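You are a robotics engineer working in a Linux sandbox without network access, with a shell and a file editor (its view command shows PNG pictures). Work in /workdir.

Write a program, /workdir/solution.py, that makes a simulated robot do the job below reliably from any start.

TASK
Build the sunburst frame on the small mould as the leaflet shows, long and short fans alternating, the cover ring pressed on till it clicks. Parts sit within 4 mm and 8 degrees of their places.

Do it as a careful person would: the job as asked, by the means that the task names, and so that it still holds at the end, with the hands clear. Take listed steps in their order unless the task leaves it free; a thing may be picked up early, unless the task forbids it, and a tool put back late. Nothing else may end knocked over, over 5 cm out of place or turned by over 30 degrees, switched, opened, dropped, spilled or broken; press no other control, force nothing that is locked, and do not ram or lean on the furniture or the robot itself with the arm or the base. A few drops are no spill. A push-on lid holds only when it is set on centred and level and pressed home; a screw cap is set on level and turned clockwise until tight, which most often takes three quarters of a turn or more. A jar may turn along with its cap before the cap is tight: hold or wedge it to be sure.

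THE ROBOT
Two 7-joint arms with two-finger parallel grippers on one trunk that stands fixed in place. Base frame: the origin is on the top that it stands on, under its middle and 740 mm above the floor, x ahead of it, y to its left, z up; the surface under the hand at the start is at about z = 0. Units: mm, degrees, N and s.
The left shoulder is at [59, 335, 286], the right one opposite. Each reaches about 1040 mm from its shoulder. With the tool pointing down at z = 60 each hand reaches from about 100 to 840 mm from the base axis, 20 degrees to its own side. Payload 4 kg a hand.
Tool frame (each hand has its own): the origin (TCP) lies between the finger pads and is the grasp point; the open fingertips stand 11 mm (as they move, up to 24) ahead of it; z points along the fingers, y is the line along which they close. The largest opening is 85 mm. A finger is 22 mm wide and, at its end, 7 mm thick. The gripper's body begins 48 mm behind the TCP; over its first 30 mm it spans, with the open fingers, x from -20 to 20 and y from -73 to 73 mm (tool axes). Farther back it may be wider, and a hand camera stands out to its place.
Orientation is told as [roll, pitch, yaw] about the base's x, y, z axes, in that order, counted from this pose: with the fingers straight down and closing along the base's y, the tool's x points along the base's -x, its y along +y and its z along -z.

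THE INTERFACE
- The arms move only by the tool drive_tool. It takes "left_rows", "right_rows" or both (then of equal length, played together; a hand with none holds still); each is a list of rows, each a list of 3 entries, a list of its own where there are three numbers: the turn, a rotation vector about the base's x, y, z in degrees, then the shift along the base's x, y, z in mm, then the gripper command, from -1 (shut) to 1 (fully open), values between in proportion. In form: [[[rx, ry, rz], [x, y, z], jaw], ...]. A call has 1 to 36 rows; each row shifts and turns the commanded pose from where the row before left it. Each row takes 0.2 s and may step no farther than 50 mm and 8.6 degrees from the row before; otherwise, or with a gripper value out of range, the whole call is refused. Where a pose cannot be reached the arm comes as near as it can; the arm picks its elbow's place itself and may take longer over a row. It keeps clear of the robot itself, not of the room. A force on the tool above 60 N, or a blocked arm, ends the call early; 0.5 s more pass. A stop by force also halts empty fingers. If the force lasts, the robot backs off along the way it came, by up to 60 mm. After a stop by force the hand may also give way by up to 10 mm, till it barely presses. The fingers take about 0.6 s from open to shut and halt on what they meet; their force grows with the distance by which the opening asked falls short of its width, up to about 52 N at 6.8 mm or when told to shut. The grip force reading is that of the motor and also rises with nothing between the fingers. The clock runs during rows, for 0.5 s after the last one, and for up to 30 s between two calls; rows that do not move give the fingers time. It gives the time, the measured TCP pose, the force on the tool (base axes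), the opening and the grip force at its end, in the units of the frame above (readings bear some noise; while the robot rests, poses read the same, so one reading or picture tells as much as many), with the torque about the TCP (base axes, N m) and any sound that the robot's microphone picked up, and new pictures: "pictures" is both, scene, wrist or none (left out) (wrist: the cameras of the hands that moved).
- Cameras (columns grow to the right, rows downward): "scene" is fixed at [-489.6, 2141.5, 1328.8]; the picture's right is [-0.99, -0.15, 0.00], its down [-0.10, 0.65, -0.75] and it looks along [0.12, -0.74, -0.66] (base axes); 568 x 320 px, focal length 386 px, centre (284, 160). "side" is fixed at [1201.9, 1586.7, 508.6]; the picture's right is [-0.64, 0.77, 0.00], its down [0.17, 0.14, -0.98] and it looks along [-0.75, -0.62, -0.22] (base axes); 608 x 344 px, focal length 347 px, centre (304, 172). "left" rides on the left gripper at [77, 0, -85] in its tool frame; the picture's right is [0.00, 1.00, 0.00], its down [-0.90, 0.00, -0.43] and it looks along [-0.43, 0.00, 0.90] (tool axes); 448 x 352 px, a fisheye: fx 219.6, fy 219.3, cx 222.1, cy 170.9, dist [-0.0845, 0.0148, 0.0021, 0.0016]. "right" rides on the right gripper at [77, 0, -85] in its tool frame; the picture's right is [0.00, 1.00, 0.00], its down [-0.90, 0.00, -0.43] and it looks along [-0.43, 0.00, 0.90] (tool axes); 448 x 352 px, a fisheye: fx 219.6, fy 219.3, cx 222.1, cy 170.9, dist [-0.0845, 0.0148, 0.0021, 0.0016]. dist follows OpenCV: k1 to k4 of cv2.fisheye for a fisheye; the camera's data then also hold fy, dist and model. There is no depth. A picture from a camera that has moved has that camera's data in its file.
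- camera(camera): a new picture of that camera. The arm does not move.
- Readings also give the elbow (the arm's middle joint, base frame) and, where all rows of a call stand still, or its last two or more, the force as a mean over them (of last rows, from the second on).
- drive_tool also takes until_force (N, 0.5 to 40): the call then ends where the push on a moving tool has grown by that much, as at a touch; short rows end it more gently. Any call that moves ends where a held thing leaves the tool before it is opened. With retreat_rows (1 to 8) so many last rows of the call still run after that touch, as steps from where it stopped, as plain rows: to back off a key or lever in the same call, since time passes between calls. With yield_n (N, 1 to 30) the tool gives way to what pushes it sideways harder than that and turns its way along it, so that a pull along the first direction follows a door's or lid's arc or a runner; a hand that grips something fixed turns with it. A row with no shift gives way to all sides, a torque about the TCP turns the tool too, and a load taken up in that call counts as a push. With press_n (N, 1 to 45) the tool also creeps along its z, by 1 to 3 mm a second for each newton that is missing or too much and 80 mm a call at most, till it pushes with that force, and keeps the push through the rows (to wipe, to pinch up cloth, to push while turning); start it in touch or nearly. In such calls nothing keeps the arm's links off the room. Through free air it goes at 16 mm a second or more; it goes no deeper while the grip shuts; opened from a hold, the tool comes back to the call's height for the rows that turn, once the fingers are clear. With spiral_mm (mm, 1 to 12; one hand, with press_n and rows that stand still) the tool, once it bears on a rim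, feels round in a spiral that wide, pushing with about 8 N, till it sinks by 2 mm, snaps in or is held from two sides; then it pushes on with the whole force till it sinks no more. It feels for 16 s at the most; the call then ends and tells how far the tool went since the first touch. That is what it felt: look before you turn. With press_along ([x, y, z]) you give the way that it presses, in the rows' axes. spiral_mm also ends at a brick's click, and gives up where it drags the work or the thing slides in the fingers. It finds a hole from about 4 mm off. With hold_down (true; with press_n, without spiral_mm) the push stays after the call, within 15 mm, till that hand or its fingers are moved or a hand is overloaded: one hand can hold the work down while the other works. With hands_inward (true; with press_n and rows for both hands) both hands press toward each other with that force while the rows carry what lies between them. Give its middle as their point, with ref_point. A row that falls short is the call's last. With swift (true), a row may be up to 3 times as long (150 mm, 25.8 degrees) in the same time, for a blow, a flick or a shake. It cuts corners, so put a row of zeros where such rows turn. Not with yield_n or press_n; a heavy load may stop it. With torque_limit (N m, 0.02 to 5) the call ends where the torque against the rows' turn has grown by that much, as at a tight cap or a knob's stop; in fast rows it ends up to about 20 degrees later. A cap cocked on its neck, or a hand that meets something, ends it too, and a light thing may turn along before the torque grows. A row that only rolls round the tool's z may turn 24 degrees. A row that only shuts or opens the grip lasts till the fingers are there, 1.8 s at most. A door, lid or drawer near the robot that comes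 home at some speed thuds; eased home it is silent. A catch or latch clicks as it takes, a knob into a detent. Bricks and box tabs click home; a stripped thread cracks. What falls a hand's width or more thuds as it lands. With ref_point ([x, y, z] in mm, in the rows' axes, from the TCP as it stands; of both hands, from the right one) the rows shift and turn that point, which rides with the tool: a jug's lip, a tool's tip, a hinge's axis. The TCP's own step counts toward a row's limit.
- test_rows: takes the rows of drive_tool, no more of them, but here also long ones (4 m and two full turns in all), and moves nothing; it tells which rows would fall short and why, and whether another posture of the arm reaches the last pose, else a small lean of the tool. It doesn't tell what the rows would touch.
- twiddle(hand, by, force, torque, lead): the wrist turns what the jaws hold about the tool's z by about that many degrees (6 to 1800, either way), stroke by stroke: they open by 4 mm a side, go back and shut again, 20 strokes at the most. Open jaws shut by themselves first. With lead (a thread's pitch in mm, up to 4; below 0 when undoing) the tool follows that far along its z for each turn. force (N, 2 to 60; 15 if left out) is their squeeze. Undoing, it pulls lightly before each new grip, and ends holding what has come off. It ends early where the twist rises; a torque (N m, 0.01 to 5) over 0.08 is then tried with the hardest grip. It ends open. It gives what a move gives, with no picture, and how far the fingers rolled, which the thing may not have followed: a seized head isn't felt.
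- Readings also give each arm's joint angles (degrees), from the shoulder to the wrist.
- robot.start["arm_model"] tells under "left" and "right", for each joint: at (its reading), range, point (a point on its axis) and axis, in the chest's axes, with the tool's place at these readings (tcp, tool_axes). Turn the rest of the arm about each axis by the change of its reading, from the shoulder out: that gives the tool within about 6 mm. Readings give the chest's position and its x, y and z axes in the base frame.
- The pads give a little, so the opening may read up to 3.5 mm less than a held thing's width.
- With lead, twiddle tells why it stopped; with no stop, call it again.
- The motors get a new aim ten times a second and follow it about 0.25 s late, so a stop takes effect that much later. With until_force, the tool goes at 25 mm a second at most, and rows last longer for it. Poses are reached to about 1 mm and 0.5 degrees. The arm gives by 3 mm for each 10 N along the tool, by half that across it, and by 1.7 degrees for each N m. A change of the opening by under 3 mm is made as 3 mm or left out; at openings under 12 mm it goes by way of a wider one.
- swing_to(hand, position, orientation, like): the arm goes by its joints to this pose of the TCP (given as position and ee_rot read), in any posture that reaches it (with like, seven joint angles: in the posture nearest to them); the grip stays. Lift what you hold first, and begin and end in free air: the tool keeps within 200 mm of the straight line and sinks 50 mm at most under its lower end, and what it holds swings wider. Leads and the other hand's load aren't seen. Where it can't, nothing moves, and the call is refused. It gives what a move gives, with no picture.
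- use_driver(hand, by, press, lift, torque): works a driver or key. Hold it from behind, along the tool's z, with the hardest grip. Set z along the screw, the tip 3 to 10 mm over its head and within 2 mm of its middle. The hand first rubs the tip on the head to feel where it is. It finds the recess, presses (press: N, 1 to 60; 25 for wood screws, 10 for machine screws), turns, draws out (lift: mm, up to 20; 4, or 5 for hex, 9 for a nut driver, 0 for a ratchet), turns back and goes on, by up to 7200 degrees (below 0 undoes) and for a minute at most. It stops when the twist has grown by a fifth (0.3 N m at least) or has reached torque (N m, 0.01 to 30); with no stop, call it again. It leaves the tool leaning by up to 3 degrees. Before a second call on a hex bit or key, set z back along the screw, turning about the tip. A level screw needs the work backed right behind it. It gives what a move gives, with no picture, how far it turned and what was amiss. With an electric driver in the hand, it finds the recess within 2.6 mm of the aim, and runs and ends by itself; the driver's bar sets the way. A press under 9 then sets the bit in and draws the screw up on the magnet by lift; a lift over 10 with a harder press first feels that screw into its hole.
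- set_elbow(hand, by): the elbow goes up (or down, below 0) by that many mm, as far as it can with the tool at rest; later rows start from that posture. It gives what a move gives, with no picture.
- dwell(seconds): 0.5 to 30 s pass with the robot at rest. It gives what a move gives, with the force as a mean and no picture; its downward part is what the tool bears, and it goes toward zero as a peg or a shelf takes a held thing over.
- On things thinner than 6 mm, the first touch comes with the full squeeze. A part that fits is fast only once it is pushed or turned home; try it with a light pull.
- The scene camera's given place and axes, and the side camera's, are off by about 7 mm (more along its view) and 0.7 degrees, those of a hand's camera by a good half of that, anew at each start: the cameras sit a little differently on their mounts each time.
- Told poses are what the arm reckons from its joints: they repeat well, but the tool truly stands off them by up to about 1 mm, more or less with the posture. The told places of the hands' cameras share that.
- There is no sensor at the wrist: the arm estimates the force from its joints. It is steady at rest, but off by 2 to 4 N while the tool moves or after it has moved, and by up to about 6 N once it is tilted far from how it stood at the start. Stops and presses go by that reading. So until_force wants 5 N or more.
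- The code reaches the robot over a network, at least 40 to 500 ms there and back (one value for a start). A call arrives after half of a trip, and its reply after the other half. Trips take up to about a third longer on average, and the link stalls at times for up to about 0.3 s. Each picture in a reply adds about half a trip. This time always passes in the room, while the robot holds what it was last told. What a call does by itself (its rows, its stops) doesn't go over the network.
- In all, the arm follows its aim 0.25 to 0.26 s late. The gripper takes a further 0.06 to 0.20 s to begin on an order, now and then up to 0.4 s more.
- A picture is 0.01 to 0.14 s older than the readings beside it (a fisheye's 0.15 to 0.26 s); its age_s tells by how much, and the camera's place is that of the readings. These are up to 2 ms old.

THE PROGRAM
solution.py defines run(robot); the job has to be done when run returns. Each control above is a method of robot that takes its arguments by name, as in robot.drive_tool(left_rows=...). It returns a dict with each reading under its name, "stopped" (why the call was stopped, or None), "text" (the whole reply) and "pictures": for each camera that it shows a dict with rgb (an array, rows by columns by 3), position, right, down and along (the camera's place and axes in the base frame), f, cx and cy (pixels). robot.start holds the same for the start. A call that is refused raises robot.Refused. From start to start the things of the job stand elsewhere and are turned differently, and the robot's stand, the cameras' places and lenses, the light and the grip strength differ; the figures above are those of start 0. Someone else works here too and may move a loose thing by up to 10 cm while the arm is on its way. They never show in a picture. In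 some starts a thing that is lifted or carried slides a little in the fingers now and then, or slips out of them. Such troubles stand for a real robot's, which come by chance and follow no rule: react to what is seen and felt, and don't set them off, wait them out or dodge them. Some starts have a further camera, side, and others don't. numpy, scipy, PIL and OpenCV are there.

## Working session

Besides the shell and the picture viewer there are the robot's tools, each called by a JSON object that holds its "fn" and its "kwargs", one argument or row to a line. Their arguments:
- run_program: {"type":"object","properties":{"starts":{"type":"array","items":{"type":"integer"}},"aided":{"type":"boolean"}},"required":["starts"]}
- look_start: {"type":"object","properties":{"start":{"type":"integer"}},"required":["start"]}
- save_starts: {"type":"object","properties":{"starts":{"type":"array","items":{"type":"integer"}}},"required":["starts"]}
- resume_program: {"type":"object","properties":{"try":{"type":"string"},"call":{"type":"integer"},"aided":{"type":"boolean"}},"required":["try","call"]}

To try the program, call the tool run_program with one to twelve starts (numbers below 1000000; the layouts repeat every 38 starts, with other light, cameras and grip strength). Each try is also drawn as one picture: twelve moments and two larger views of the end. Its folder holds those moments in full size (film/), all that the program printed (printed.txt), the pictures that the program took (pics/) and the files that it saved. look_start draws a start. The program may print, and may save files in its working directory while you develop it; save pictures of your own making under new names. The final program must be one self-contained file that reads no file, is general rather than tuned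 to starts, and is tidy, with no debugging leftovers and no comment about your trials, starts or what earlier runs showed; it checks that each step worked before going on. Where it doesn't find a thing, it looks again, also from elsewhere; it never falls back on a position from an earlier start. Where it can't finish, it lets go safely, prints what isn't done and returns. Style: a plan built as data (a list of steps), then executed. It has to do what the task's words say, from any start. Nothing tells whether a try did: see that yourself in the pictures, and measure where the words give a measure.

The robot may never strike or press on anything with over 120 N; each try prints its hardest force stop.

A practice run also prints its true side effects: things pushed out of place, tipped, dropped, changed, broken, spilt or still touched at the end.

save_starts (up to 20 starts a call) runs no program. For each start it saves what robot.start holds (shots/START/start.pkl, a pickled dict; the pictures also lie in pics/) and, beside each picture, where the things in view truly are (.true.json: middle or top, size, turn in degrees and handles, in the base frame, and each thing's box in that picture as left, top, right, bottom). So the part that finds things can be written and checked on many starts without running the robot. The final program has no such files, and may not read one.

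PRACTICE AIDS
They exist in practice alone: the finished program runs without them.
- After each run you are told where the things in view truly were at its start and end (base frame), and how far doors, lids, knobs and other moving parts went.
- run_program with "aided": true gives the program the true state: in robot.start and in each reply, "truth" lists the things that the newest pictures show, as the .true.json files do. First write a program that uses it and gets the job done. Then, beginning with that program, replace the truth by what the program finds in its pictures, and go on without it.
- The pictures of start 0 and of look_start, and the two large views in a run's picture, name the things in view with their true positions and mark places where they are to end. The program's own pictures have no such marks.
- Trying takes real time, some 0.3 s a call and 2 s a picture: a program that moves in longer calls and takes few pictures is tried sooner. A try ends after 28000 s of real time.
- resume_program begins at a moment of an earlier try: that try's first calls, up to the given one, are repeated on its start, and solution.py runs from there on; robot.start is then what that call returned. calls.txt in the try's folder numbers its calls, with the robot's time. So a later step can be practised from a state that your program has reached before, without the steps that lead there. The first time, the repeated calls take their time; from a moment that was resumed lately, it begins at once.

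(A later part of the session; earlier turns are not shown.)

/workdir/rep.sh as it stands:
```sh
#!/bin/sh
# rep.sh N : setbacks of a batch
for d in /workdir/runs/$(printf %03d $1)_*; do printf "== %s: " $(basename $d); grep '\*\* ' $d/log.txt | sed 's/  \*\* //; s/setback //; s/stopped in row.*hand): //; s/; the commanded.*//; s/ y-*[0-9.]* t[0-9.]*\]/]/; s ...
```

{"fn": "run_program", "kwargs": {
  "starts": [400,401,402,403,404,405,406,407,408,409,410,411]
}}

```text
start 400: the program ran to its end; ended at 830 s after 398 calls; force stops 0; side effects: none; picture: runs/028_start400/film.png
truly, at the start (base frame, mm): outer hoop middle [528.0, -342.0, 15.0], turned 90.0 degrees; slotted ring middle [528.0, -342.0, 18.0], turned 90.0 degrees; long ray fan middle [727.0, 216.0, 22.0], turned 90.0 degrees; long ray fan middle [685.0, 216.0, 22.0], turned 90.0 degrees; long ray fan middle [643.0, 216.0, 22.0], turned 90.0 degrees; long ray fan middle [601.0, 216.0, 22.0], turned 90.0 degrees; long ray fan middle [559.0, 216.0, 22.0], turned 90.0 degrees; long ray fan middle [517.0, 216.0, 22.0], turned 90.0 degrees; long ray fan middle [475.0, 216.0, 22.0], turned 90.0 degrees; long ray fan middle [433.0, 216.0, 22.0], turned 90.0 degrees; short ray fan middle [727.0, 346.0, 22.0], turned 90.0 degrees; short ray fan middle [685.0, 346.0, 22.0], turned 90.0 degrees; short ray fan middle [643.0, 346.0, 22.0], turned 90.0 degrees; short ray fan middle [601.0, 346.0, 22.0], turned 90.0 degrees; short ray fan middle [559.0, 346.0, 22.0], turned 90.0 degrees; short ray fan middle [517.0, 346.0, 22.0], turned 90.0 degrees
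truly, at the end (base frame, mm): outer hoop middle [555.0, -20.0, 60.0], turned 90.0 degrees; slotted ring middle [555.0, -19.0, 66.0], turned 90.0 degrees; long ray fan middle [555.0, -122.0, 68.0], turned -90.0 degrees; long ray fan middle [484.0, -91.0, 68.0], turned -135.0 degrees; long ray fan middle [454.0, -21.0, 68.0], turned -179.0 degrees; long ray fan middle [483.0, 52.0, 68.0], turned 135.0 degrees; long ray fan middle [554.0, 81.0, 68.0], turned 90.0 degrees; long ray fan middle [626.0, -91.0, 68.0], turned -47.0 degrees; long ray fan middle [655.0, -20.0, 68.0], turned -2.0 degrees; long ray fan middle [626.0, 51.0, 68.0], turned 44.0 degrees; short ray fan middle [588.0, 64.0, 68.0], turned 68.0 degrees; short ray fan middle [638.0, 15.0, 68.0], turned 22.0 degrees; short ray fan middle [470.0, 15.0, 68.0], turned 159.0 degrees; short ray fan middle [520.0, 64.0, 68.0], turned 113.0 degrees; short ray fan middle [471.0, -56.0, 68.0], turned -157.0 degrees; short ray fan middle [519.0, -105.0, 68.0], turned -113.0 degrees
The sunburst frame is built.

start 401: the program ran to its end; ended at 750 s after 438 calls; force stops 0; side effects: none; picture: runs/028_start401/film.png
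truly, at the start (base frame, mm): outer hoop middle [528.0, -342.0, 15.0], turned 90.0 degrees; slotted ring middle [528.0, -342.0, 18.0], turned 90.0 degrees; long ray fan middle [727.0, 216.0, 22.0], turned 90.0 degrees; long ray fan middle [685.0, 216.0, 22.0], turned 90.0 degrees; long ray fan middle [643.0, 216.0, 22.0], turned 90.0 degrees; long ray fan middle [601.0, 216.0, 22.0], turned 90.0 degrees; long ray fan middle [559.0, 216.0, 22.0], turned 90.0 degrees; long ray fan middle [517.0, 216.0, 22.0], turned 90.0 degrees; long ray fan middle [475.0, 216.0, 22.0], turned 90.0 degrees; long ray fan middle [433.0, 216.0, 22.0], turned 90.0 degrees; short ray fan middle [727.0, 346.0, 22.0], turned 90.0 degrees; short ray fan middle [685.0, 346.0, 22.0], turned 90.0 degrees; short ray fan middle [643.0, 346.0, 22.0], turned 90.0 degrees; short ray fan middle [601.0, 346.0, 22.0], turned 90.0 degrees; short ray fan middle [559.0, 346.0, 22.0], turned 90.0 degrees; short ray fan middle [517.0, 346.0, 22.0], turned 90.0 degrees
truly, at the end (base frame, mm): outer hoop middle [556.0, -20.0, 60.0], turned 90.0 degrees; slotted ring middle [554.0, -19.0, 66.0], turned 91.0 degrees; long ray fan middle [483.0, -91.0, 68.0], turned -135.0 degrees; long ray fan middle [454.0, -19.0, 68.0], turned 179.0 degrees; long ray fan middle [483.0, 52.0, 68.0], turned 134.0 degrees; long ray fan middle [554.0, 81.0, 68.0], turned 90.0 degrees; long ray fan middle [554.0, -120.0, 68.0], turned -90.0 degrees; long ray fan middle [626.0, -90.0, 68.0], turned -45.0 degrees; long ray fan middle [655.0, -18.0, 68.0], turned 0.0 degrees; long ray fan middle [626.0, 54.0, 68.0], turned 46.0 degrees; short ray fan middle [519.0, 65.0, 68.0], turned 112.0 degrees; short ray fan middle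 [471.0, 16.0, 68.0], turned 156.0 degrees; short ray fan middle [589.0, 66.0, 68.0], turned 67.0 degrees; short ray fan middle [470.0, -54.0, 68.0], turned -158.0 degrees; short ray fan middle [638.0, 17.0, 68.0], turned 23.0 degrees; short ray fan middle [521.0, -102.0, 68.0], turned -112.0 degrees
The sunburst frame is built.

start 402: the program ran to its end; ended at 720 s after 415 calls; force stops 0; side effects: none; picture: runs/028_start402/film.png
truly, at the start (base frame, mm): outer hoop middle [478.0, -342.0, 15.0], turned 90.0 degrees; slotted ring middle [478.0, -342.0, 18.0], turned 90.0 degrees; long ray fan middle [677.0, 216.0, 22.0], turned 90.0 degrees; long ray fan middle [635.0, 216.0, 22.0], turned 90.0 degrees; long ray fan middle [593.0, 216.0, 22.0], turned 90.0 degrees; long ray fan middle [551.0, 216.0, 22.0], turned 90.0 degrees; long ray fan middle [509.0, 216.0, 22.0], turned 90.0 degrees; long ray fan middle [467.0, 216.0, 22.0], turned 90.0 degrees; long ray fan middle [425.0, 216.0, 22.0], turned 90.0 degrees; long ray fan middle [383.0, 216.0, 22.0], turned 90.0 degrees; short ray fan middle [677.0, 346.0, 22.0], turned 90.0 degrees; short ray fan middle [635.0, 346.0, 22.0], turned 90.0 degrees; short ray fan middle [593.0, 346.0, 22.0], turned 90.0 degrees; short ray fan middle [551.0, 346.0, 22.0], turned 90.0 degrees; short ray fan middle [509.0, 346.0, 22.0], turned 90.0 degrees; short ray fan middle [467.0, 346.0, 22.0], turned 90.0 degrees
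truly, at the end (base frame, mm): outer hoop middle [506.0, -20.0, 60.0], turned 90.0 degrees; slotted ring middle [505.0, -21.0, 66.0], turned 90.0 degrees; long ray fan middle [433.0, -93.0, 68.0], turned -134.0 degrees; long ray fan middle [404.0, -20.0, 68.0], turned 180.0 degrees; long ray fan middle [433.0, 51.0, 68.0], turned 135.0 degrees; long ray fan middle [506.0, 81.0, 68.0], turned 90.0 degrees; long ray fan middle [504.0, -122.0, 68.0], turned -90.0 degrees; long ray fan middle [577.0, -93.0, 68.0], turned -45.0 degrees; long ray fan middle [607.0, -21.0, 68.0], turned 0.0 degrees; long ray fan middle [577.0, 51.0, 68.0], turned 45.0 degrees; short ray fan middle [470.0, 64.0, 68.0], turned 113.0 degrees; short ray fan middle [421.0, 14.0, 68.0], turned 159.0 degrees; short ray fan middle [469.0, -105.0, 68.0], turned -113.0 degrees; short ray fan middle [420.0, -56.0, 68.0], turned -157.0 degrees; short ray fan middle [539.0, -105.0, 68.0], turned -69.0 degrees; short ray fan middle [589.0, 14.0, 68.0], turned 23.0 degrees
The sunburst frame is built.

start 403: the program ran to its end; ended at 793 s after 401 calls; force stops 0; side effects: none; picture: runs/028_start403/film.png
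truly, at the start (base frame, mm): outer hoop middle [528.0, -342.0, 15.0], turned 90.0 degrees; slotted ring middle [528.0, -342.0, 18.0], turned 90.0 degrees; long ray fan middle [727.0, 215.0, 22.0], turned 90.0 degrees; long ray fan middle [685.0, 215.0, 22.0], turned 90.0 degrees; long ray fan middle [643.0, 215.0, 22.0], turned 90.0 degrees; long ray fan middle [601.0, 215.0, 22.0], turned 90.0 degrees; long ray fan middle [559.0, 215.0, 22.0], turned 90.0 degrees; long ray fan middle [517.0, 215.0, 22.0], turned 90.0 degrees; long ray fan middle [475.0, 215.0, 22.0], turned 90.0 degrees; long ray fan middle [433.0, 215.0, 22.0], turned 90.0 degrees; short ray fan middle [727.0, 346.0, 22.0], turned 90.0 degrees; short ray fan middle [685.0, 346.0, 22.0], turned 90.0 degrees; short ray fan middle [643.0, 346.0, 22.0], turned 90.0 degrees; short ray fan middle [601.0, 345.0, 22.0], turned 90.0 degrees; short ray fan middle [559.0, 345.0, 22.0], turned 90.0 degrees; short ray fan middle [517.0, 345.0, 22.0], turned 90.0 degrees
truly, at the end (base frame, mm): outer hoop middle [556.0, -20.0, 60.0], turned 90.0 degrees; slotted ring middle [555.0, -18.0, 66.0], turned 91.0 degrees; long ray fan middle [456.0, -20.0, 68.0], turned -179.0 degrees; long ray fan middle [484.0, 52.0, 68.0], turned 135.0 degrees; long ray fan middle [555.0, 81.0, 68.0], turned 89.0 degrees; long ray fan middle [485.0, -90.0, 68.0], turned -135.0 degrees; long ray fan middle [555.0, -118.0, 68.0], turned -92.0 degrees; long ray fan middle [626.0, -89.0, 68.0], turned -46.0 degrees; long ray fan middle [656.0, -18.0, 68.0], turned 0.0 degrees; long ray fan middle [626.0, 54.0, 68.0], turned 45.0 degrees; short ray fan middle [520.0, 65.0, 68.0], turned 112.0 degrees; short ray fan middle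 [639.0, 17.0, 68.0], turned 22.0 degrees; short ray fan middle [472.0, 16.0, 68.0], turned 156.0 degrees; short ray fan middle [589.0, 65.0, 68.0], turned 67.0 degrees; short ray fan middle [473.0, -53.0, 68.0], turned -159.0 degrees; short ray fan middle [590.0, -101.0, 68.0], turned -68.0 degrees
The sunburst frame is built.

start 404: the program ran to its end; ended at 730 s after 398 calls; force stops 0; side effects: none; picture: runs/028_start404/film.png
truly, at the start (base frame, mm): outer hoop middle [528.0, -342.0, 15.0], turned 90.0 degrees; slotted ring middle [528.0, -342.0, 18.0], turned 90.0 degrees; long ray fan middle [727.0, 216.0, 22.0], turned 90.0 degrees; long ray fan middle [685.0, 216.0, 22.0], turned 90.0 degrees; long ray fan middle [643.0, 216.0, 22.0], turned 90.0 degrees; long ray fan middle [601.0, 216.0, 22.0], turned 90.0 degrees; long ray fan middle [559.0, 216.0, 22.0], turned 90.0 degrees; long ray fan middle [517.0, 216.0, 22.0], turned 90.0 degrees; long ray fan middle [475.0, 216.0, 22.0], turned 90.0 degrees; long ray fan middle [433.0, 216.0, 22.0], turned 90.0 degrees; short ray fan middle [727.0, 346.0, 22.0], turned 90.0 degrees; short ray fan middle [685.0, 346.0, 22.0], turned 90.0 degrees; short ray fan middle [643.0, 346.0, 22.0], turned 90.0 degrees; short ray fan middle [601.0, 346.0, 22.0], turned 90.0 degrees; short ray fan middle [559.0, 346.0, 22.0], turned 90.0 degrees; short ray fan middle [517.0, 346.0, 22.0], turned 90.0 degrees
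truly, at the end (base frame, mm): outer hoop middle [556.0, -20.0, 60.0], turned 90.0 degrees; slotted ring middle [555.0, -19.0, 66.0], turned 89.0 degrees; long ray fan middle [484.0, -91.0, 68.0], turned -133.0 degrees; long ray fan middle [455.0, -20.0, 68.0], turned -178.0 degrees; long ray fan middle [484.0, 52.0, 68.0], turned 135.0 degrees; long ray fan middle [555.0, 81.0, 68.0], turned 91.0 degrees; long ray fan middle [555.0, -119.0, 68.0], turned -90.0 degrees; long ray fan middle [626.0, -91.0, 68.0], turned -45.0 degrees; long ray fan middle [656.0, -19.0, 68.0], turned 1.0 degrees; long ray fan middle [626.0, 52.0, 68.0], turned 45.0 degrees; short ray fan middle [520.0, 65.0, 68.0], turned 113.0 degrees; short ray fan middle [470.0, -53.0, 68.0], turned -158.0 degrees; short ray fan middle [471.0, 16.0, 68.0], turned 159.0 degrees; short ray fan middle [520.0, -102.0, 68.0], turned -113.0 degrees; short ray fan middle [590.0, 66.0, 68.0], turned 69.0 degrees; short ray fan middle [590.0, -103.0, 68.0], turned -67.0 degrees
The sunburst frame is built.

start 405: the program ran to its end; ended at 871 s after 411 calls; force stops 0; side effects: none; picture: runs/028_start405/film.png
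truly, at the start (base frame, mm): outer hoop middle [528.0, -242.0, 15.0], turned 90.0 degrees; slotted ring middle [528.0, -242.0, 18.0], turned 90.0 degrees; long ray fan middle [727.0, 316.0, 22.0], turned 90.0 degrees; long ray fan middle [685.0, 316.0, 22.0], turned 90.0 degrees; long ray fan middle [643.0, 316.0, 22.0], turned 90.0 degrees; long ray fan middle [601.0, 316.0, 22.0], turned 90.0 degrees; long ray fan middle [559.0, 316.0, 22.0], turned 90.0 degrees; long ray fan middle [517.0, 316.0, 22.0], turned 90.0 degrees; long ray fan middle [475.0, 316.0, 22.0], turned 90.0 degrees; long ray fan middle [433.0, 316.0, 22.0], turned 90.0 degrees; short ray fan middle [727.0, 446.0, 22.0], turned 90.0 degrees; short ray fan middle [685.0, 446.0, 22.0], turned 90.0 degrees; short ray fan middle [643.0, 446.0, 22.0], turned 90.0 degrees; short ray fan middle [601.0, 446.0, 22.0], turned 90.0 degrees; short ray fan middle [559.0, 446.0, 22.0], turned 90.0 degrees; short ray fan middle [517.0, 446.0, 22.0], turned 90.0 degrees
truly, at the end (base frame, mm): outer hoop middle [556.0, 81.0, 60.0], turned 90.0 degrees; slotted ring middle [555.0, 82.0, 66.0], turned 90.0 degrees; long ray fan middle [626.0, 154.0, 68.0], turned 45.0 degrees; long ray fan middle [656.0, 83.0, 68.0], turned 1.0 degrees; long ray fan middle [555.0, 182.0, 68.0], turned 89.0 degrees; long ray fan middle [485.0, 152.0, 68.0], turned 134.0 degrees; long ray fan middle [455.0, 81.0, 68.0], turned -180.0 degrees; long ray fan middle [626.0, 12.0, 68.0], turned -44.0 degrees; long ray fan middle [485.0, 11.0, 68.0], turned -135.0 degrees; long ray fan middle [555.0, -18.0, 68.0], turned -90.0 degrees; short ray fan middle [521.0, 166.0, 68.0], turned 111.0 degrees; short ray fan middle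 [589.0, 165.0, 68.0], turned 68.0 degrees; short ray fan middle [472.0, 116.0, 68.0], turned 157.0 degrees; short ray fan middle [521.0, -1.0, 68.0], turned -112.0 degrees; short ray fan middle [472.0, 47.0, 68.0], turned -158.0 degrees; short ray fan middle [638.0, 117.0, 68.0], turned 24.0 degrees
The sunburst frame is built.

start 406: the program ran to its end; ended at 781 s after 432 calls; force stops 0; side effects: none; picture: runs/028_start406/film.png
truly, at the start (base frame, mm): outer hoop middle [528.0, -342.0, 15.0], turned 90.0 degrees; slotted ring middle [528.0, -342.0, 18.0], turned 90.0 degrees; long ray fan middle [727.0, 216.0, 22.0], turned 90.0 degrees; long ray fan middle [685.0, 216.0, 22.0], turned 90.0 degrees; long ray fan middle [643.0, 216.0, 22.0], turned 90.0 degrees; long ray fan middle [601.0, 216.0, 22.0], turned 90.0 degrees; long ray fan middle [559.0, 216.0, 22.0], turned 90.0 degrees; long ray fan middle [517.0, 216.0, 22.0], turned 90.0 degrees; long ray fan middle [475.0, 216.0, 22.0], turned 90.0 degrees; long ray fan middle [433.0, 216.0, 22.0], turned 90.0 degrees; short ray fan middle [727.0, 346.0, 22.0], turned 90.0 degrees; short ray fan middle [685.0, 346.0, 22.0], turned 90.0 degrees; short ray fan middle [643.0, 346.0, 22.0], turned 90.0 degrees; short ray fan middle [601.0, 346.0, 22.0], turned 90.0 degrees; short ray fan middle [559.0, 346.0, 22.0], turned 90.0 degrees; short ray fan middle [517.0, 346.0, 22.0], turned 90.0 degrees
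truly, at the end (base frame, mm): outer hoop middle [557.0, -21.0, 60.0], turned 90.0 degrees; slotted ring middle [556.0, -19.0, 66.0], turned 90.0 degrees; long ray fan middle [455.0, -20.0, 68.0], turned -178.0 degrees; long ray fan middle [483.0, 51.0, 68.0], turned 137.0 degrees; long ray fan middle [554.0, 81.0, 68.0], turned 92.0 degrees; long ray fan middle [555.0, -122.0, 68.0], turned -92.0 degrees; long ray fan middle [483.0, -91.0, 68.0], turned -135.0 degrees; long ray fan middle [627.0, -91.0, 68.0], turned -46.0 degrees; long ray fan middle [655.0, -19.0, 68.0], turned 0.0 degrees; long ray fan middle [626.0, 53.0, 68.0], turned 45.0 degrees; short ray fan middle [639.0, 16.0, 68.0], turned 22.0 degrees; short ray fan middle [520.0, 65.0, 68.0], turned 114.0 degrees; short ray fan middle [470.0, -55.0, 68.0], turned -157.0 degrees; short ray fan middle [470.0, 15.0, 68.0], turned 160.0 degrees; short ray fan middle [519.0, -105.0, 68.0], turned -114.0 degrees; short ray fan middle [639.0, -54.0, 68.0], turned -24.0 degrees
The sunburst frame is built.

start 407: the program ran to its end; ended at 766 s after 437 calls; force stops 0; side effects: none; picture: runs/028_start407/film.png
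truly, at the start (base frame, mm): outer hoop middle [528.0, -342.0, 15.0], turned 90.0 degrees; slotted ring middle [528.0, -342.0, 18.0], turned 90.0 degrees; long ray fan middle [727.0, 215.0, 22.0], turned 90.0 degrees; long ray fan middle [685.0, 215.0, 22.0], turned 90.0 degrees; long ray fan middle [643.0, 215.0, 22.0], turned 90.0 degrees; long ray fan middle [601.0, 215.0, 22.0], turned 90.0 degrees; long ray fan middle [559.0, 215.0, 22.0], turned 90.0 degrees; long ray fan middle [517.0, 215.0, 22.0], turned 90.0 degrees; long ray fan middle [475.0, 215.0, 22.0], turned 90.0 degrees; long ray fan middle [433.0, 215.0, 22.0], turned 90.0 degrees; short ray fan middle [727.0, 346.0, 22.0], turned 90.0 degrees; short ray fan middle [685.0, 346.0, 22.0], turned 90.0 degrees; short ray fan middle [643.0, 346.0, 22.0], turned 90.0 degrees; short ray fan middle [601.0, 345.0, 22.0], turned 90.0 degrees; short ray fan middle [559.0, 345.0, 22.0], turned 90.0 degrees; short ray fan middle [517.0, 345.0, 22.0], turned 90.0 degrees
truly, at the end (base frame, mm): outer hoop middle [556.0, -21.0, 60.0], turned 90.0 degrees; slotted ring middle [554.0, -20.0, 66.0], turned 90.0 degrees; long ray fan middle [454.0, -20.0, 68.0], turned -180.0 degrees; long ray fan middle [483.0, 51.0, 68.0], turned 136.0 degrees; long ray fan middle [554.0, 80.0, 68.0], turned 90.0 degrees; long ray fan middle [483.0, -91.0, 68.0], turned -134.0 degrees; long ray fan middle [555.0, -120.0, 68.0], turned -88.0 degrees; long ray fan middle [627.0, -91.0, 68.0], turned -44.0 degrees; long ray fan middle [655.0, -19.0, 68.0], turned 0.0 degrees; long ray fan middle [626.0, 52.0, 68.0], turned 45.0 degrees; short ray fan middle [638.0, -54.0, 68.0], turned -22.0 degrees; short ray fan middle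 [589.0, -104.0, 68.0], turned -67.0 degrees; short ray fan middle [519.0, -103.0, 68.0], turned -112.0 degrees; short ray fan middle [470.0, -55.0, 68.0], turned -157.0 degrees; short ray fan middle [519.0, 64.0, 68.0], turned 113.0 degrees; short ray fan middle [470.0, 14.0, 68.0], turned 159.0 degrees
The sunburst frame is built.

start 408: the program ran to its end; ended at 858 s after 497 calls; force stops 0; side effects: none; picture: runs/028_start408/film.png
truly, at the start (base frame, mm): outer hoop middle [686.0, -222.0, 15.0], turned 135.0 degrees; slotted ring middle [686.0, -222.0, 18.0], turned 135.0 degrees; long ray fan middle [432.0, 313.0, 22.0], turned 135.0 degrees; long ray fan middle [403.0, 283.0, 22.0], turned 135.0 degrees; long ray fan middle [373.0, 253.0, 22.0], turned 135.0 degrees; long ray fan middle [343.0, 224.0, 22.0], turned 135.0 degrees; long ray fan middle [314.0, 194.0, 22.0], turned 135.0 degrees; long ray fan middle [284.0, 164.0, 22.0], turned 135.0 degrees; long ray fan middle [254.0, 135.0, 22.0], turned 135.0 degrees; long ray fan middle [225.0, 105.0, 22.0], turned 135.0 degrees; short ray fan middle [340.0, 405.0, 22.0], turned 135.0 degrees; short ray fan middle [311.0, 375.0, 22.0], turned 135.0 degrees; short ray fan middle [281.0, 345.0, 22.0], turned 135.0 degrees; short ray fan middle [251.0, 316.0, 22.0], turned 135.0 degrees; short ray fan middle [222.0, 286.0, 22.0], turned 135.0 degrees; short ray fan middle [192.0, 256.0, 22.0], turned 135.0 degrees
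truly, at the end (base frame, mm): outer hoop middle [478.0, 25.0, 60.0], turned 135.0 degrees; slotted ring middle [476.0, 25.0, 66.0], turned 135.0 degrees; long ray fan middle [406.0, -46.0, 68.0], turned -134.0 degrees; long ray fan middle [404.0, 96.0, 68.0], turned 135.0 degrees; long ray fan middle [376.0, 25.0, 68.0], turned 179.0 degrees; long ray fan middle [477.0, -76.0, 68.0], turned -89.0 degrees; long ray fan middle [548.0, -45.0, 68.0], turned -43.0 degrees; long ray fan middle [579.0, 25.0, 68.0], turned 1.0 degrees; long ray fan middle [548.0, 97.0, 68.0], turned 45.0 degrees; long ray fan middle [476.0, 126.0, 68.0], turned 90.0 degrees; short ray fan middle [392.0, 59.0, 68.0], turned 158.0 degrees; short ray fan middle [561.0, 60.0, 68.0], turned 23.0 degrees; short ray fan middle [392.0, -10.0, 68.0], turned -158.0 degrees; short ray fan middle [511.0, 109.0, 68.0], turned 67.0 degrees; short ray fan middle [442.0, -59.0, 68.0], turned -112.0 degrees; short ray fan middle [512.0, -60.0, 68.0], turned -66.0 degrees
The sunburst frame is built.

start 409: the program ran to its end; ended at 828 s after 413 calls; force stops 0; side effects: none; picture: runs/028_start409/film.png
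truly, at the start (base frame, mm): outer hoop middle [528.0, -342.0, 15.0], turned 90.0 degrees; slotted ring middle [528.0, -342.0, 18.0], turned 90.0 degrees; long ray fan middle [727.0, 215.0, 22.0], turned 90.0 degrees; long ray fan middle [685.0, 215.0, 22.0], turned 90.0 degrees; long ray fan middle [643.0, 215.0, 22.0], turned 90.0 degrees; long ray fan middle [601.0, 215.0, 22.0], turned 90.0 degrees; long ray fan middle [559.0, 215.0, 22.0], turned 90.0 degrees; long ray fan middle [517.0, 215.0, 22.0], turned 90.0 degrees; long ray fan middle [475.0, 215.0, 22.0], turned 90.0 degrees; long ray fan middle [433.0, 215.0, 22.0], turned 90.0 degrees; short ray fan middle [727.0, 346.0, 22.0], turned 90.0 degrees; short ray fan middle [685.0, 346.0, 22.0], turned 90.0 degrees; short ray fan middle [643.0, 346.0, 22.0], turned 90.0 degrees; short ray fan middle [601.0, 345.0, 22.0], turned 90.0 degrees; short ray fan middle [559.0, 345.0, 22.0], turned 90.0 degrees; short ray fan middle [517.0, 345.0, 22.0], turned 90.0 degrees
truly, at the end (base frame, mm): outer hoop middle [556.0, -21.0, 60.0], turned 90.0 degrees; slotted ring middle [554.0, -20.0, 66.0], turned 89.0 degrees; long ray fan middle [454.0, -20.0, 68.0], turned -178.0 degrees; long ray fan middle [483.0, 51.0, 68.0], turned 137.0 degrees; long ray fan middle [554.0, 80.0, 68.0], turned 91.0 degrees; long ray fan middle [483.0, -92.0, 68.0], turned -133.0 degrees; long ray fan middle [554.0, -122.0, 68.0], turned -89.0 degrees; long ray fan middle [626.0, -92.0, 68.0], turned -45.0 degrees; long ray fan middle [655.0, -21.0, 68.0], turned -1.0 degrees; long ray fan middle [626.0, 51.0, 68.0], turned 45.0 degrees; short ray fan middle [520.0, 63.0, 68.0], turned 114.0 degrees; short ray fan middle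 [639.0, 14.0, 68.0], turned 21.0 degrees; short ray fan middle [471.0, 15.0, 68.0], turned 159.0 degrees; short ray fan middle [640.0, -56.0, 68.0], turned -24.0 degrees; short ray fan middle [470.0, -55.0, 68.0], turned -156.0 degrees; short ray fan middle [589.0, -105.0, 68.0], turned -68.0 degrees
The sunburst frame is built.

start 410: the program ran to its end; ended at 712 s after 414 calls; force stops 0; side effects: none; picture: runs/028_start410/film.png
truly, at the start (base frame, mm): outer hoop middle [478.0, -342.0, 15.0], turned 90.0 degrees; slotted ring middle [478.0, -342.0, 18.0], turned 90.0 degrees; long ray fan middle [677.0, 216.0, 22.0], turned 90.0 degrees; long ray fan middle [635.0, 216.0, 22.0], turned 90.0 degrees; long ray fan middle [593.0, 216.0, 22.0], turned 90.0 degrees; long ray fan middle [551.0, 216.0, 22.0], turned 90.0 degrees; long ray fan middle [509.0, 216.0, 22.0], turned 90.0 degrees; long ray fan middle [467.0, 216.0, 22.0], turned 90.0 degrees; long ray fan middle [425.0, 216.0, 22.0], turned 90.0 degrees; long ray fan middle [383.0, 216.0, 22.0], turned 90.0 degrees; short ray fan middle [677.0, 346.0, 22.0], turned 90.0 degrees; short ray fan middle [635.0, 346.0, 22.0], turned 90.0 degrees; short ray fan middle [593.0, 346.0, 22.0], turned 90.0 degrees; short ray fan middle [551.0, 346.0, 22.0], turned 90.0 degrees; short ray fan middle [509.0, 346.0, 22.0], turned 90.0 degrees; short ray fan middle [467.0, 346.0, 22.0], turned 90.0 degrees
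truly, at the end (base frame, mm): outer hoop middle [507.0, -20.0, 60.0], turned 90.0 degrees; slotted ring middle [504.0, -20.0, 66.0], turned 90.0 degrees; long ray fan middle [404.0, -20.0, 68.0], turned -179.0 degrees; long ray fan middle [434.0, 51.0, 68.0], turned 135.0 degrees; long ray fan middle [505.0, 81.0, 68.0], turned 89.0 degrees; long ray fan middle [433.0, -93.0, 68.0], turned -133.0 degrees; long ray fan middle [504.0, -122.0, 68.0], turned -89.0 degrees; long ray fan middle [576.0, -93.0, 68.0], turned -45.0 degrees; long ray fan middle [606.0, -20.0, 68.0], turned 0.0 degrees; long ray fan middle [576.0, 52.0, 68.0], turned 45.0 degrees; short ray fan middle [589.0, 15.0, 68.0], turned 22.0 degrees; short ray fan middle [589.0, -55.0, 68.0], turned -23.0 degrees; short ray fan middle [539.0, -105.0, 68.0], turned -67.0 degrees; short ray fan middle [470.0, 64.0, 68.0], turned 113.0 degrees; short ray fan middle [418.0, -55.0, 68.0], turned -158.0 degrees; short ray fan middle [420.0, 16.0, 68.0], turned 156.0 degrees
The sunburst frame is built.

start 411: the program ran to its end; ended at 737 s after 416 calls; force stops 0; side effects: none; picture: runs/028_start411/film.png
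truly, at the start (base frame, mm): outer hoop middle [478.0, -342.0, 15.0], turned 90.0 degrees; slotted ring middle [478.0, -342.0, 18.0], turned 90.0 degrees; long ray fan middle [677.0, 215.0, 22.0], turned 90.0 degrees; long ray fan middle [635.0, 215.0, 22.0], turned 90.0 degrees; long ray fan middle [593.0, 215.0, 22.0], turned 90.0 degrees; long ray fan middle [551.0, 215.0, 22.0], turned 90.0 degrees; long ray fan middle [509.0, 215.0, 22.0], turned 90.0 degrees; long ray fan middle [467.0, 215.0, 22.0], turned 90.0 degrees; long ray fan middle [425.0, 215.0, 22.0], turned 90.0 degrees; long ray fan middle [383.0, 215.0, 22.0], turned 90.0 degrees; short ray fan middle [677.0, 345.0, 22.0], turned 90.0 degrees; short ray fan middle [635.0, 345.0, 22.0], turned 90.0 degrees; short ray fan middle [593.0, 345.0, 22.0], turned 90.0 degrees; short ray fan middle [551.0, 345.0, 22.0], turned 90.0 degrees; short ray fan middle [509.0, 345.0, 22.0], turned 90.0 degrees; short ray fan middle [467.0, 345.0, 22.0], turned 90.0 degrees
truly, at the end (base frame, mm): outer hoop middle [507.0, -20.0, 60.0], turned 90.0 degrees; slotted ring middle [505.0, -19.0, 66.0], turned 91.0 degrees; long ray fan middle [436.0, -90.0, 68.0], turned -135.0 degrees; long ray fan middle [405.0, -20.0, 68.0], turned 179.0 degrees; long ray fan middle [434.0, 51.0, 68.0], turned 134.0 degrees; long ray fan middle [504.0, 81.0, 68.0], turned 89.0 degrees; long ray fan middle [506.0, -119.0, 68.0], turned -90.0 degrees; long ray fan middle [577.0, -89.0, 68.0], turned -45.0 degrees; long ray fan middle [606.0, -18.0, 68.0], turned 0.0 degrees; long ray fan middle [577.0, 53.0, 68.0], turned 44.0 degrees; short ray fan middle [470.0, 66.0, 68.0], turned 111.0 degrees; short ray fan middle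 [422.0, 15.0, 68.0], turned 157.0 degrees; short ray fan middle [589.0, -52.0, 68.0], turned -22.0 degrees; short ray fan middle [423.0, -54.0, 68.0], turned -158.0 degrees; short ray fan middle [588.0, 18.0, 68.0], turned 24.0 degrees; short ray fan middle [472.0, -103.0, 68.0], turned -113.0 degrees
The sunburst frame is built.
```

```bash
cd /workdir; ./rep.sh 28 | grep -v '^$'; for d in runs/028_start*; do awk '/^put hoop/{f=1} f&&/until_force=6/{print FILENAME": "$0; exit}' $d/log.txt | cut -c1-170; grep -m1 'sits hoop' $d/log.txt; done; python3 t25.py 28
```

```text
== 028_start400: 
== 028_start401: held thing left tool;hoop was not where it had been seen;fingers did not get around hoop;
== 028_start402: cover ring was not where it had been seen;
== 028_start403: 
== 028_start404: 
== 028_start405: 
== 028_start406: short was not where it had been seen;
== 028_start407: fingers did not get around short;
== 028_start408: slotted ring was not where it had been seen;
== 028_start409: 
== 028_start410: 
== 028_start411: 
runs/028_start400/log.txt:   #58 t149 r n15 until_force=6 [595.9, -121.0, 82.1] [-0.5, -0.1, -157.5] Fz -0.1 op 12.0  
   measure sits hoop [553.4 -19.4 54.6 y90.1 t0.0] d [0.2 0.4 0.6] [ 0.  0. -0.] sup 0.98
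runs/028_start401/log.txt:   #99 t192 r n16 until_force=6 [513.8, -121.0, 82.1] [-0.3, -0.1, 157.5] Fz -0.4 op 12.0  
   measure sits hoop [552.7 -17.2 53.2 y90.1 t4.1] d [ 2.2  1.4 -0.8] [ 1. -4.  0.] sup 0.38 0.33 0.29
runs/028_start402/log.txt:   #58 t128 r n17 until_force=6 [546.6, -121.2, 82.4] [0.0, 0.2, -157.4] Fz 0.8 op 12.2  
   measure sits hoop [504.9 -20.2 54.6 y90.0 t0.0] d [ 0.4 -0.5  0.6] [ 0.  0. -0.] sup 0.98
runs/028_start403/log.txt:   #58 t146 r n15 until_force=6 [598.2, -121.6, 82.5] [-0.2, 0.6, -157.4] Fz 1.1 op 12.1  
   measure sits hoop [556.1 -19.6 54.5 y90.0 t0.0] d [ 0.3 -0.5  0.5] [ 0.  0. -0.] sup 0.98
runs/028_start404/log.txt:   #58 t135 r n18 until_force=6 [596.1, -121.5, 83.4] [0.0, 0.1, -157.3] Fz 3.1 op 11.9  
   measure sits hoop [553.6 -19.7 54.7 y90.0 t0.0] d [0.  0.1 0.7] [0. 0. 0.] sup 0.98
runs/028_start405/log.txt:   #58 t152 r n19 until_force=6 [598.1, -20.8, 83.2] [0.7, -0.2, -157.6] Fz 3.5 op 12.2  
   measure sits hoop [555.9 80.7 54.7 y90.3 t0.0] d [ 0.5 -0.3  0.7] [0. 0. 0.] sup 0.98
runs/028_start406/log.txt:   #58 t134 r n22 until_force=6 [598.0, -122.6, 82.2] [0.2, 0.3, -157.6] Fz 1.4 op 11.9  
   measure sits hoop [555.7 -21.7 54.7 y90.1 t0.0] d [-0.5 -0.8  0.7] [ 0.  0. -0.] sup 0.98
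runs/028_start407/log.txt:   #58 t131 r n19 until_force=6 [597.5, -122.1, 82.2] [0.0, 0.4, -157.5] Fz -0.4 op 11.9  
   measure sits hoop [555.3 -20.9 54.7 y90.3 t0.0] d [-0.2 -0.7  0.7] [ 0.  0. -0.] sup 0.98
runs/028_start408/log.txt:   #58 t133 r n15 until_force=6 [520.2, -75.5, 81.8] [0.1, 0.0, -157.3] Fz -0.2 op 11.9  
   measure sits hoop [477.1 24.7 54.9 y135.3 t0.0] d [-0.   0.5  0.9] [ 0.  0. -0.] sup 0.95
runs/028_start409/log.txt:   #58 t145 r n19 until_force=6 [597.6, -121.9, 82.3] [-0.1, 0.0, -157.2] Fz -1.3 op 12.0  
   measure sits hoop [555.4 -21.0 54.6 y90.0 t0.0] d [-0.1 -0.6  0.6] [ 0.  0. -0.] sup 0.98
runs/028_start410/log.txt:   #58 t127 r n17 until_force=6 [547.9, -121.7, 81.8] [-0.1, -0.1, -157.6] Fz -0.5 op 12.1  
   measure sits hoop [506.2 -20.3 54.7 y90.2 t0.0] d [-0.  -0.6  0.7] [ 0.  0. -0.] sup 0.98
runs/028_start411/log.txt:   #58 t130 r n16 until_force=6 [547.9, -121.3, 81.6] [0.0, 0.1, -157.5] Fz -2.1 op 12.2  
   measure sits hoop [505.5 -18.7 54.5 y90.1 t0.0] d [ 0.2 -0.6  0.5] [0. 0. 0.] sup 0.98
028_start401 hoop nth take 1 calls since take 5 row 4 n16 z 129.8 from pick 14.0 from mould 410.0
```

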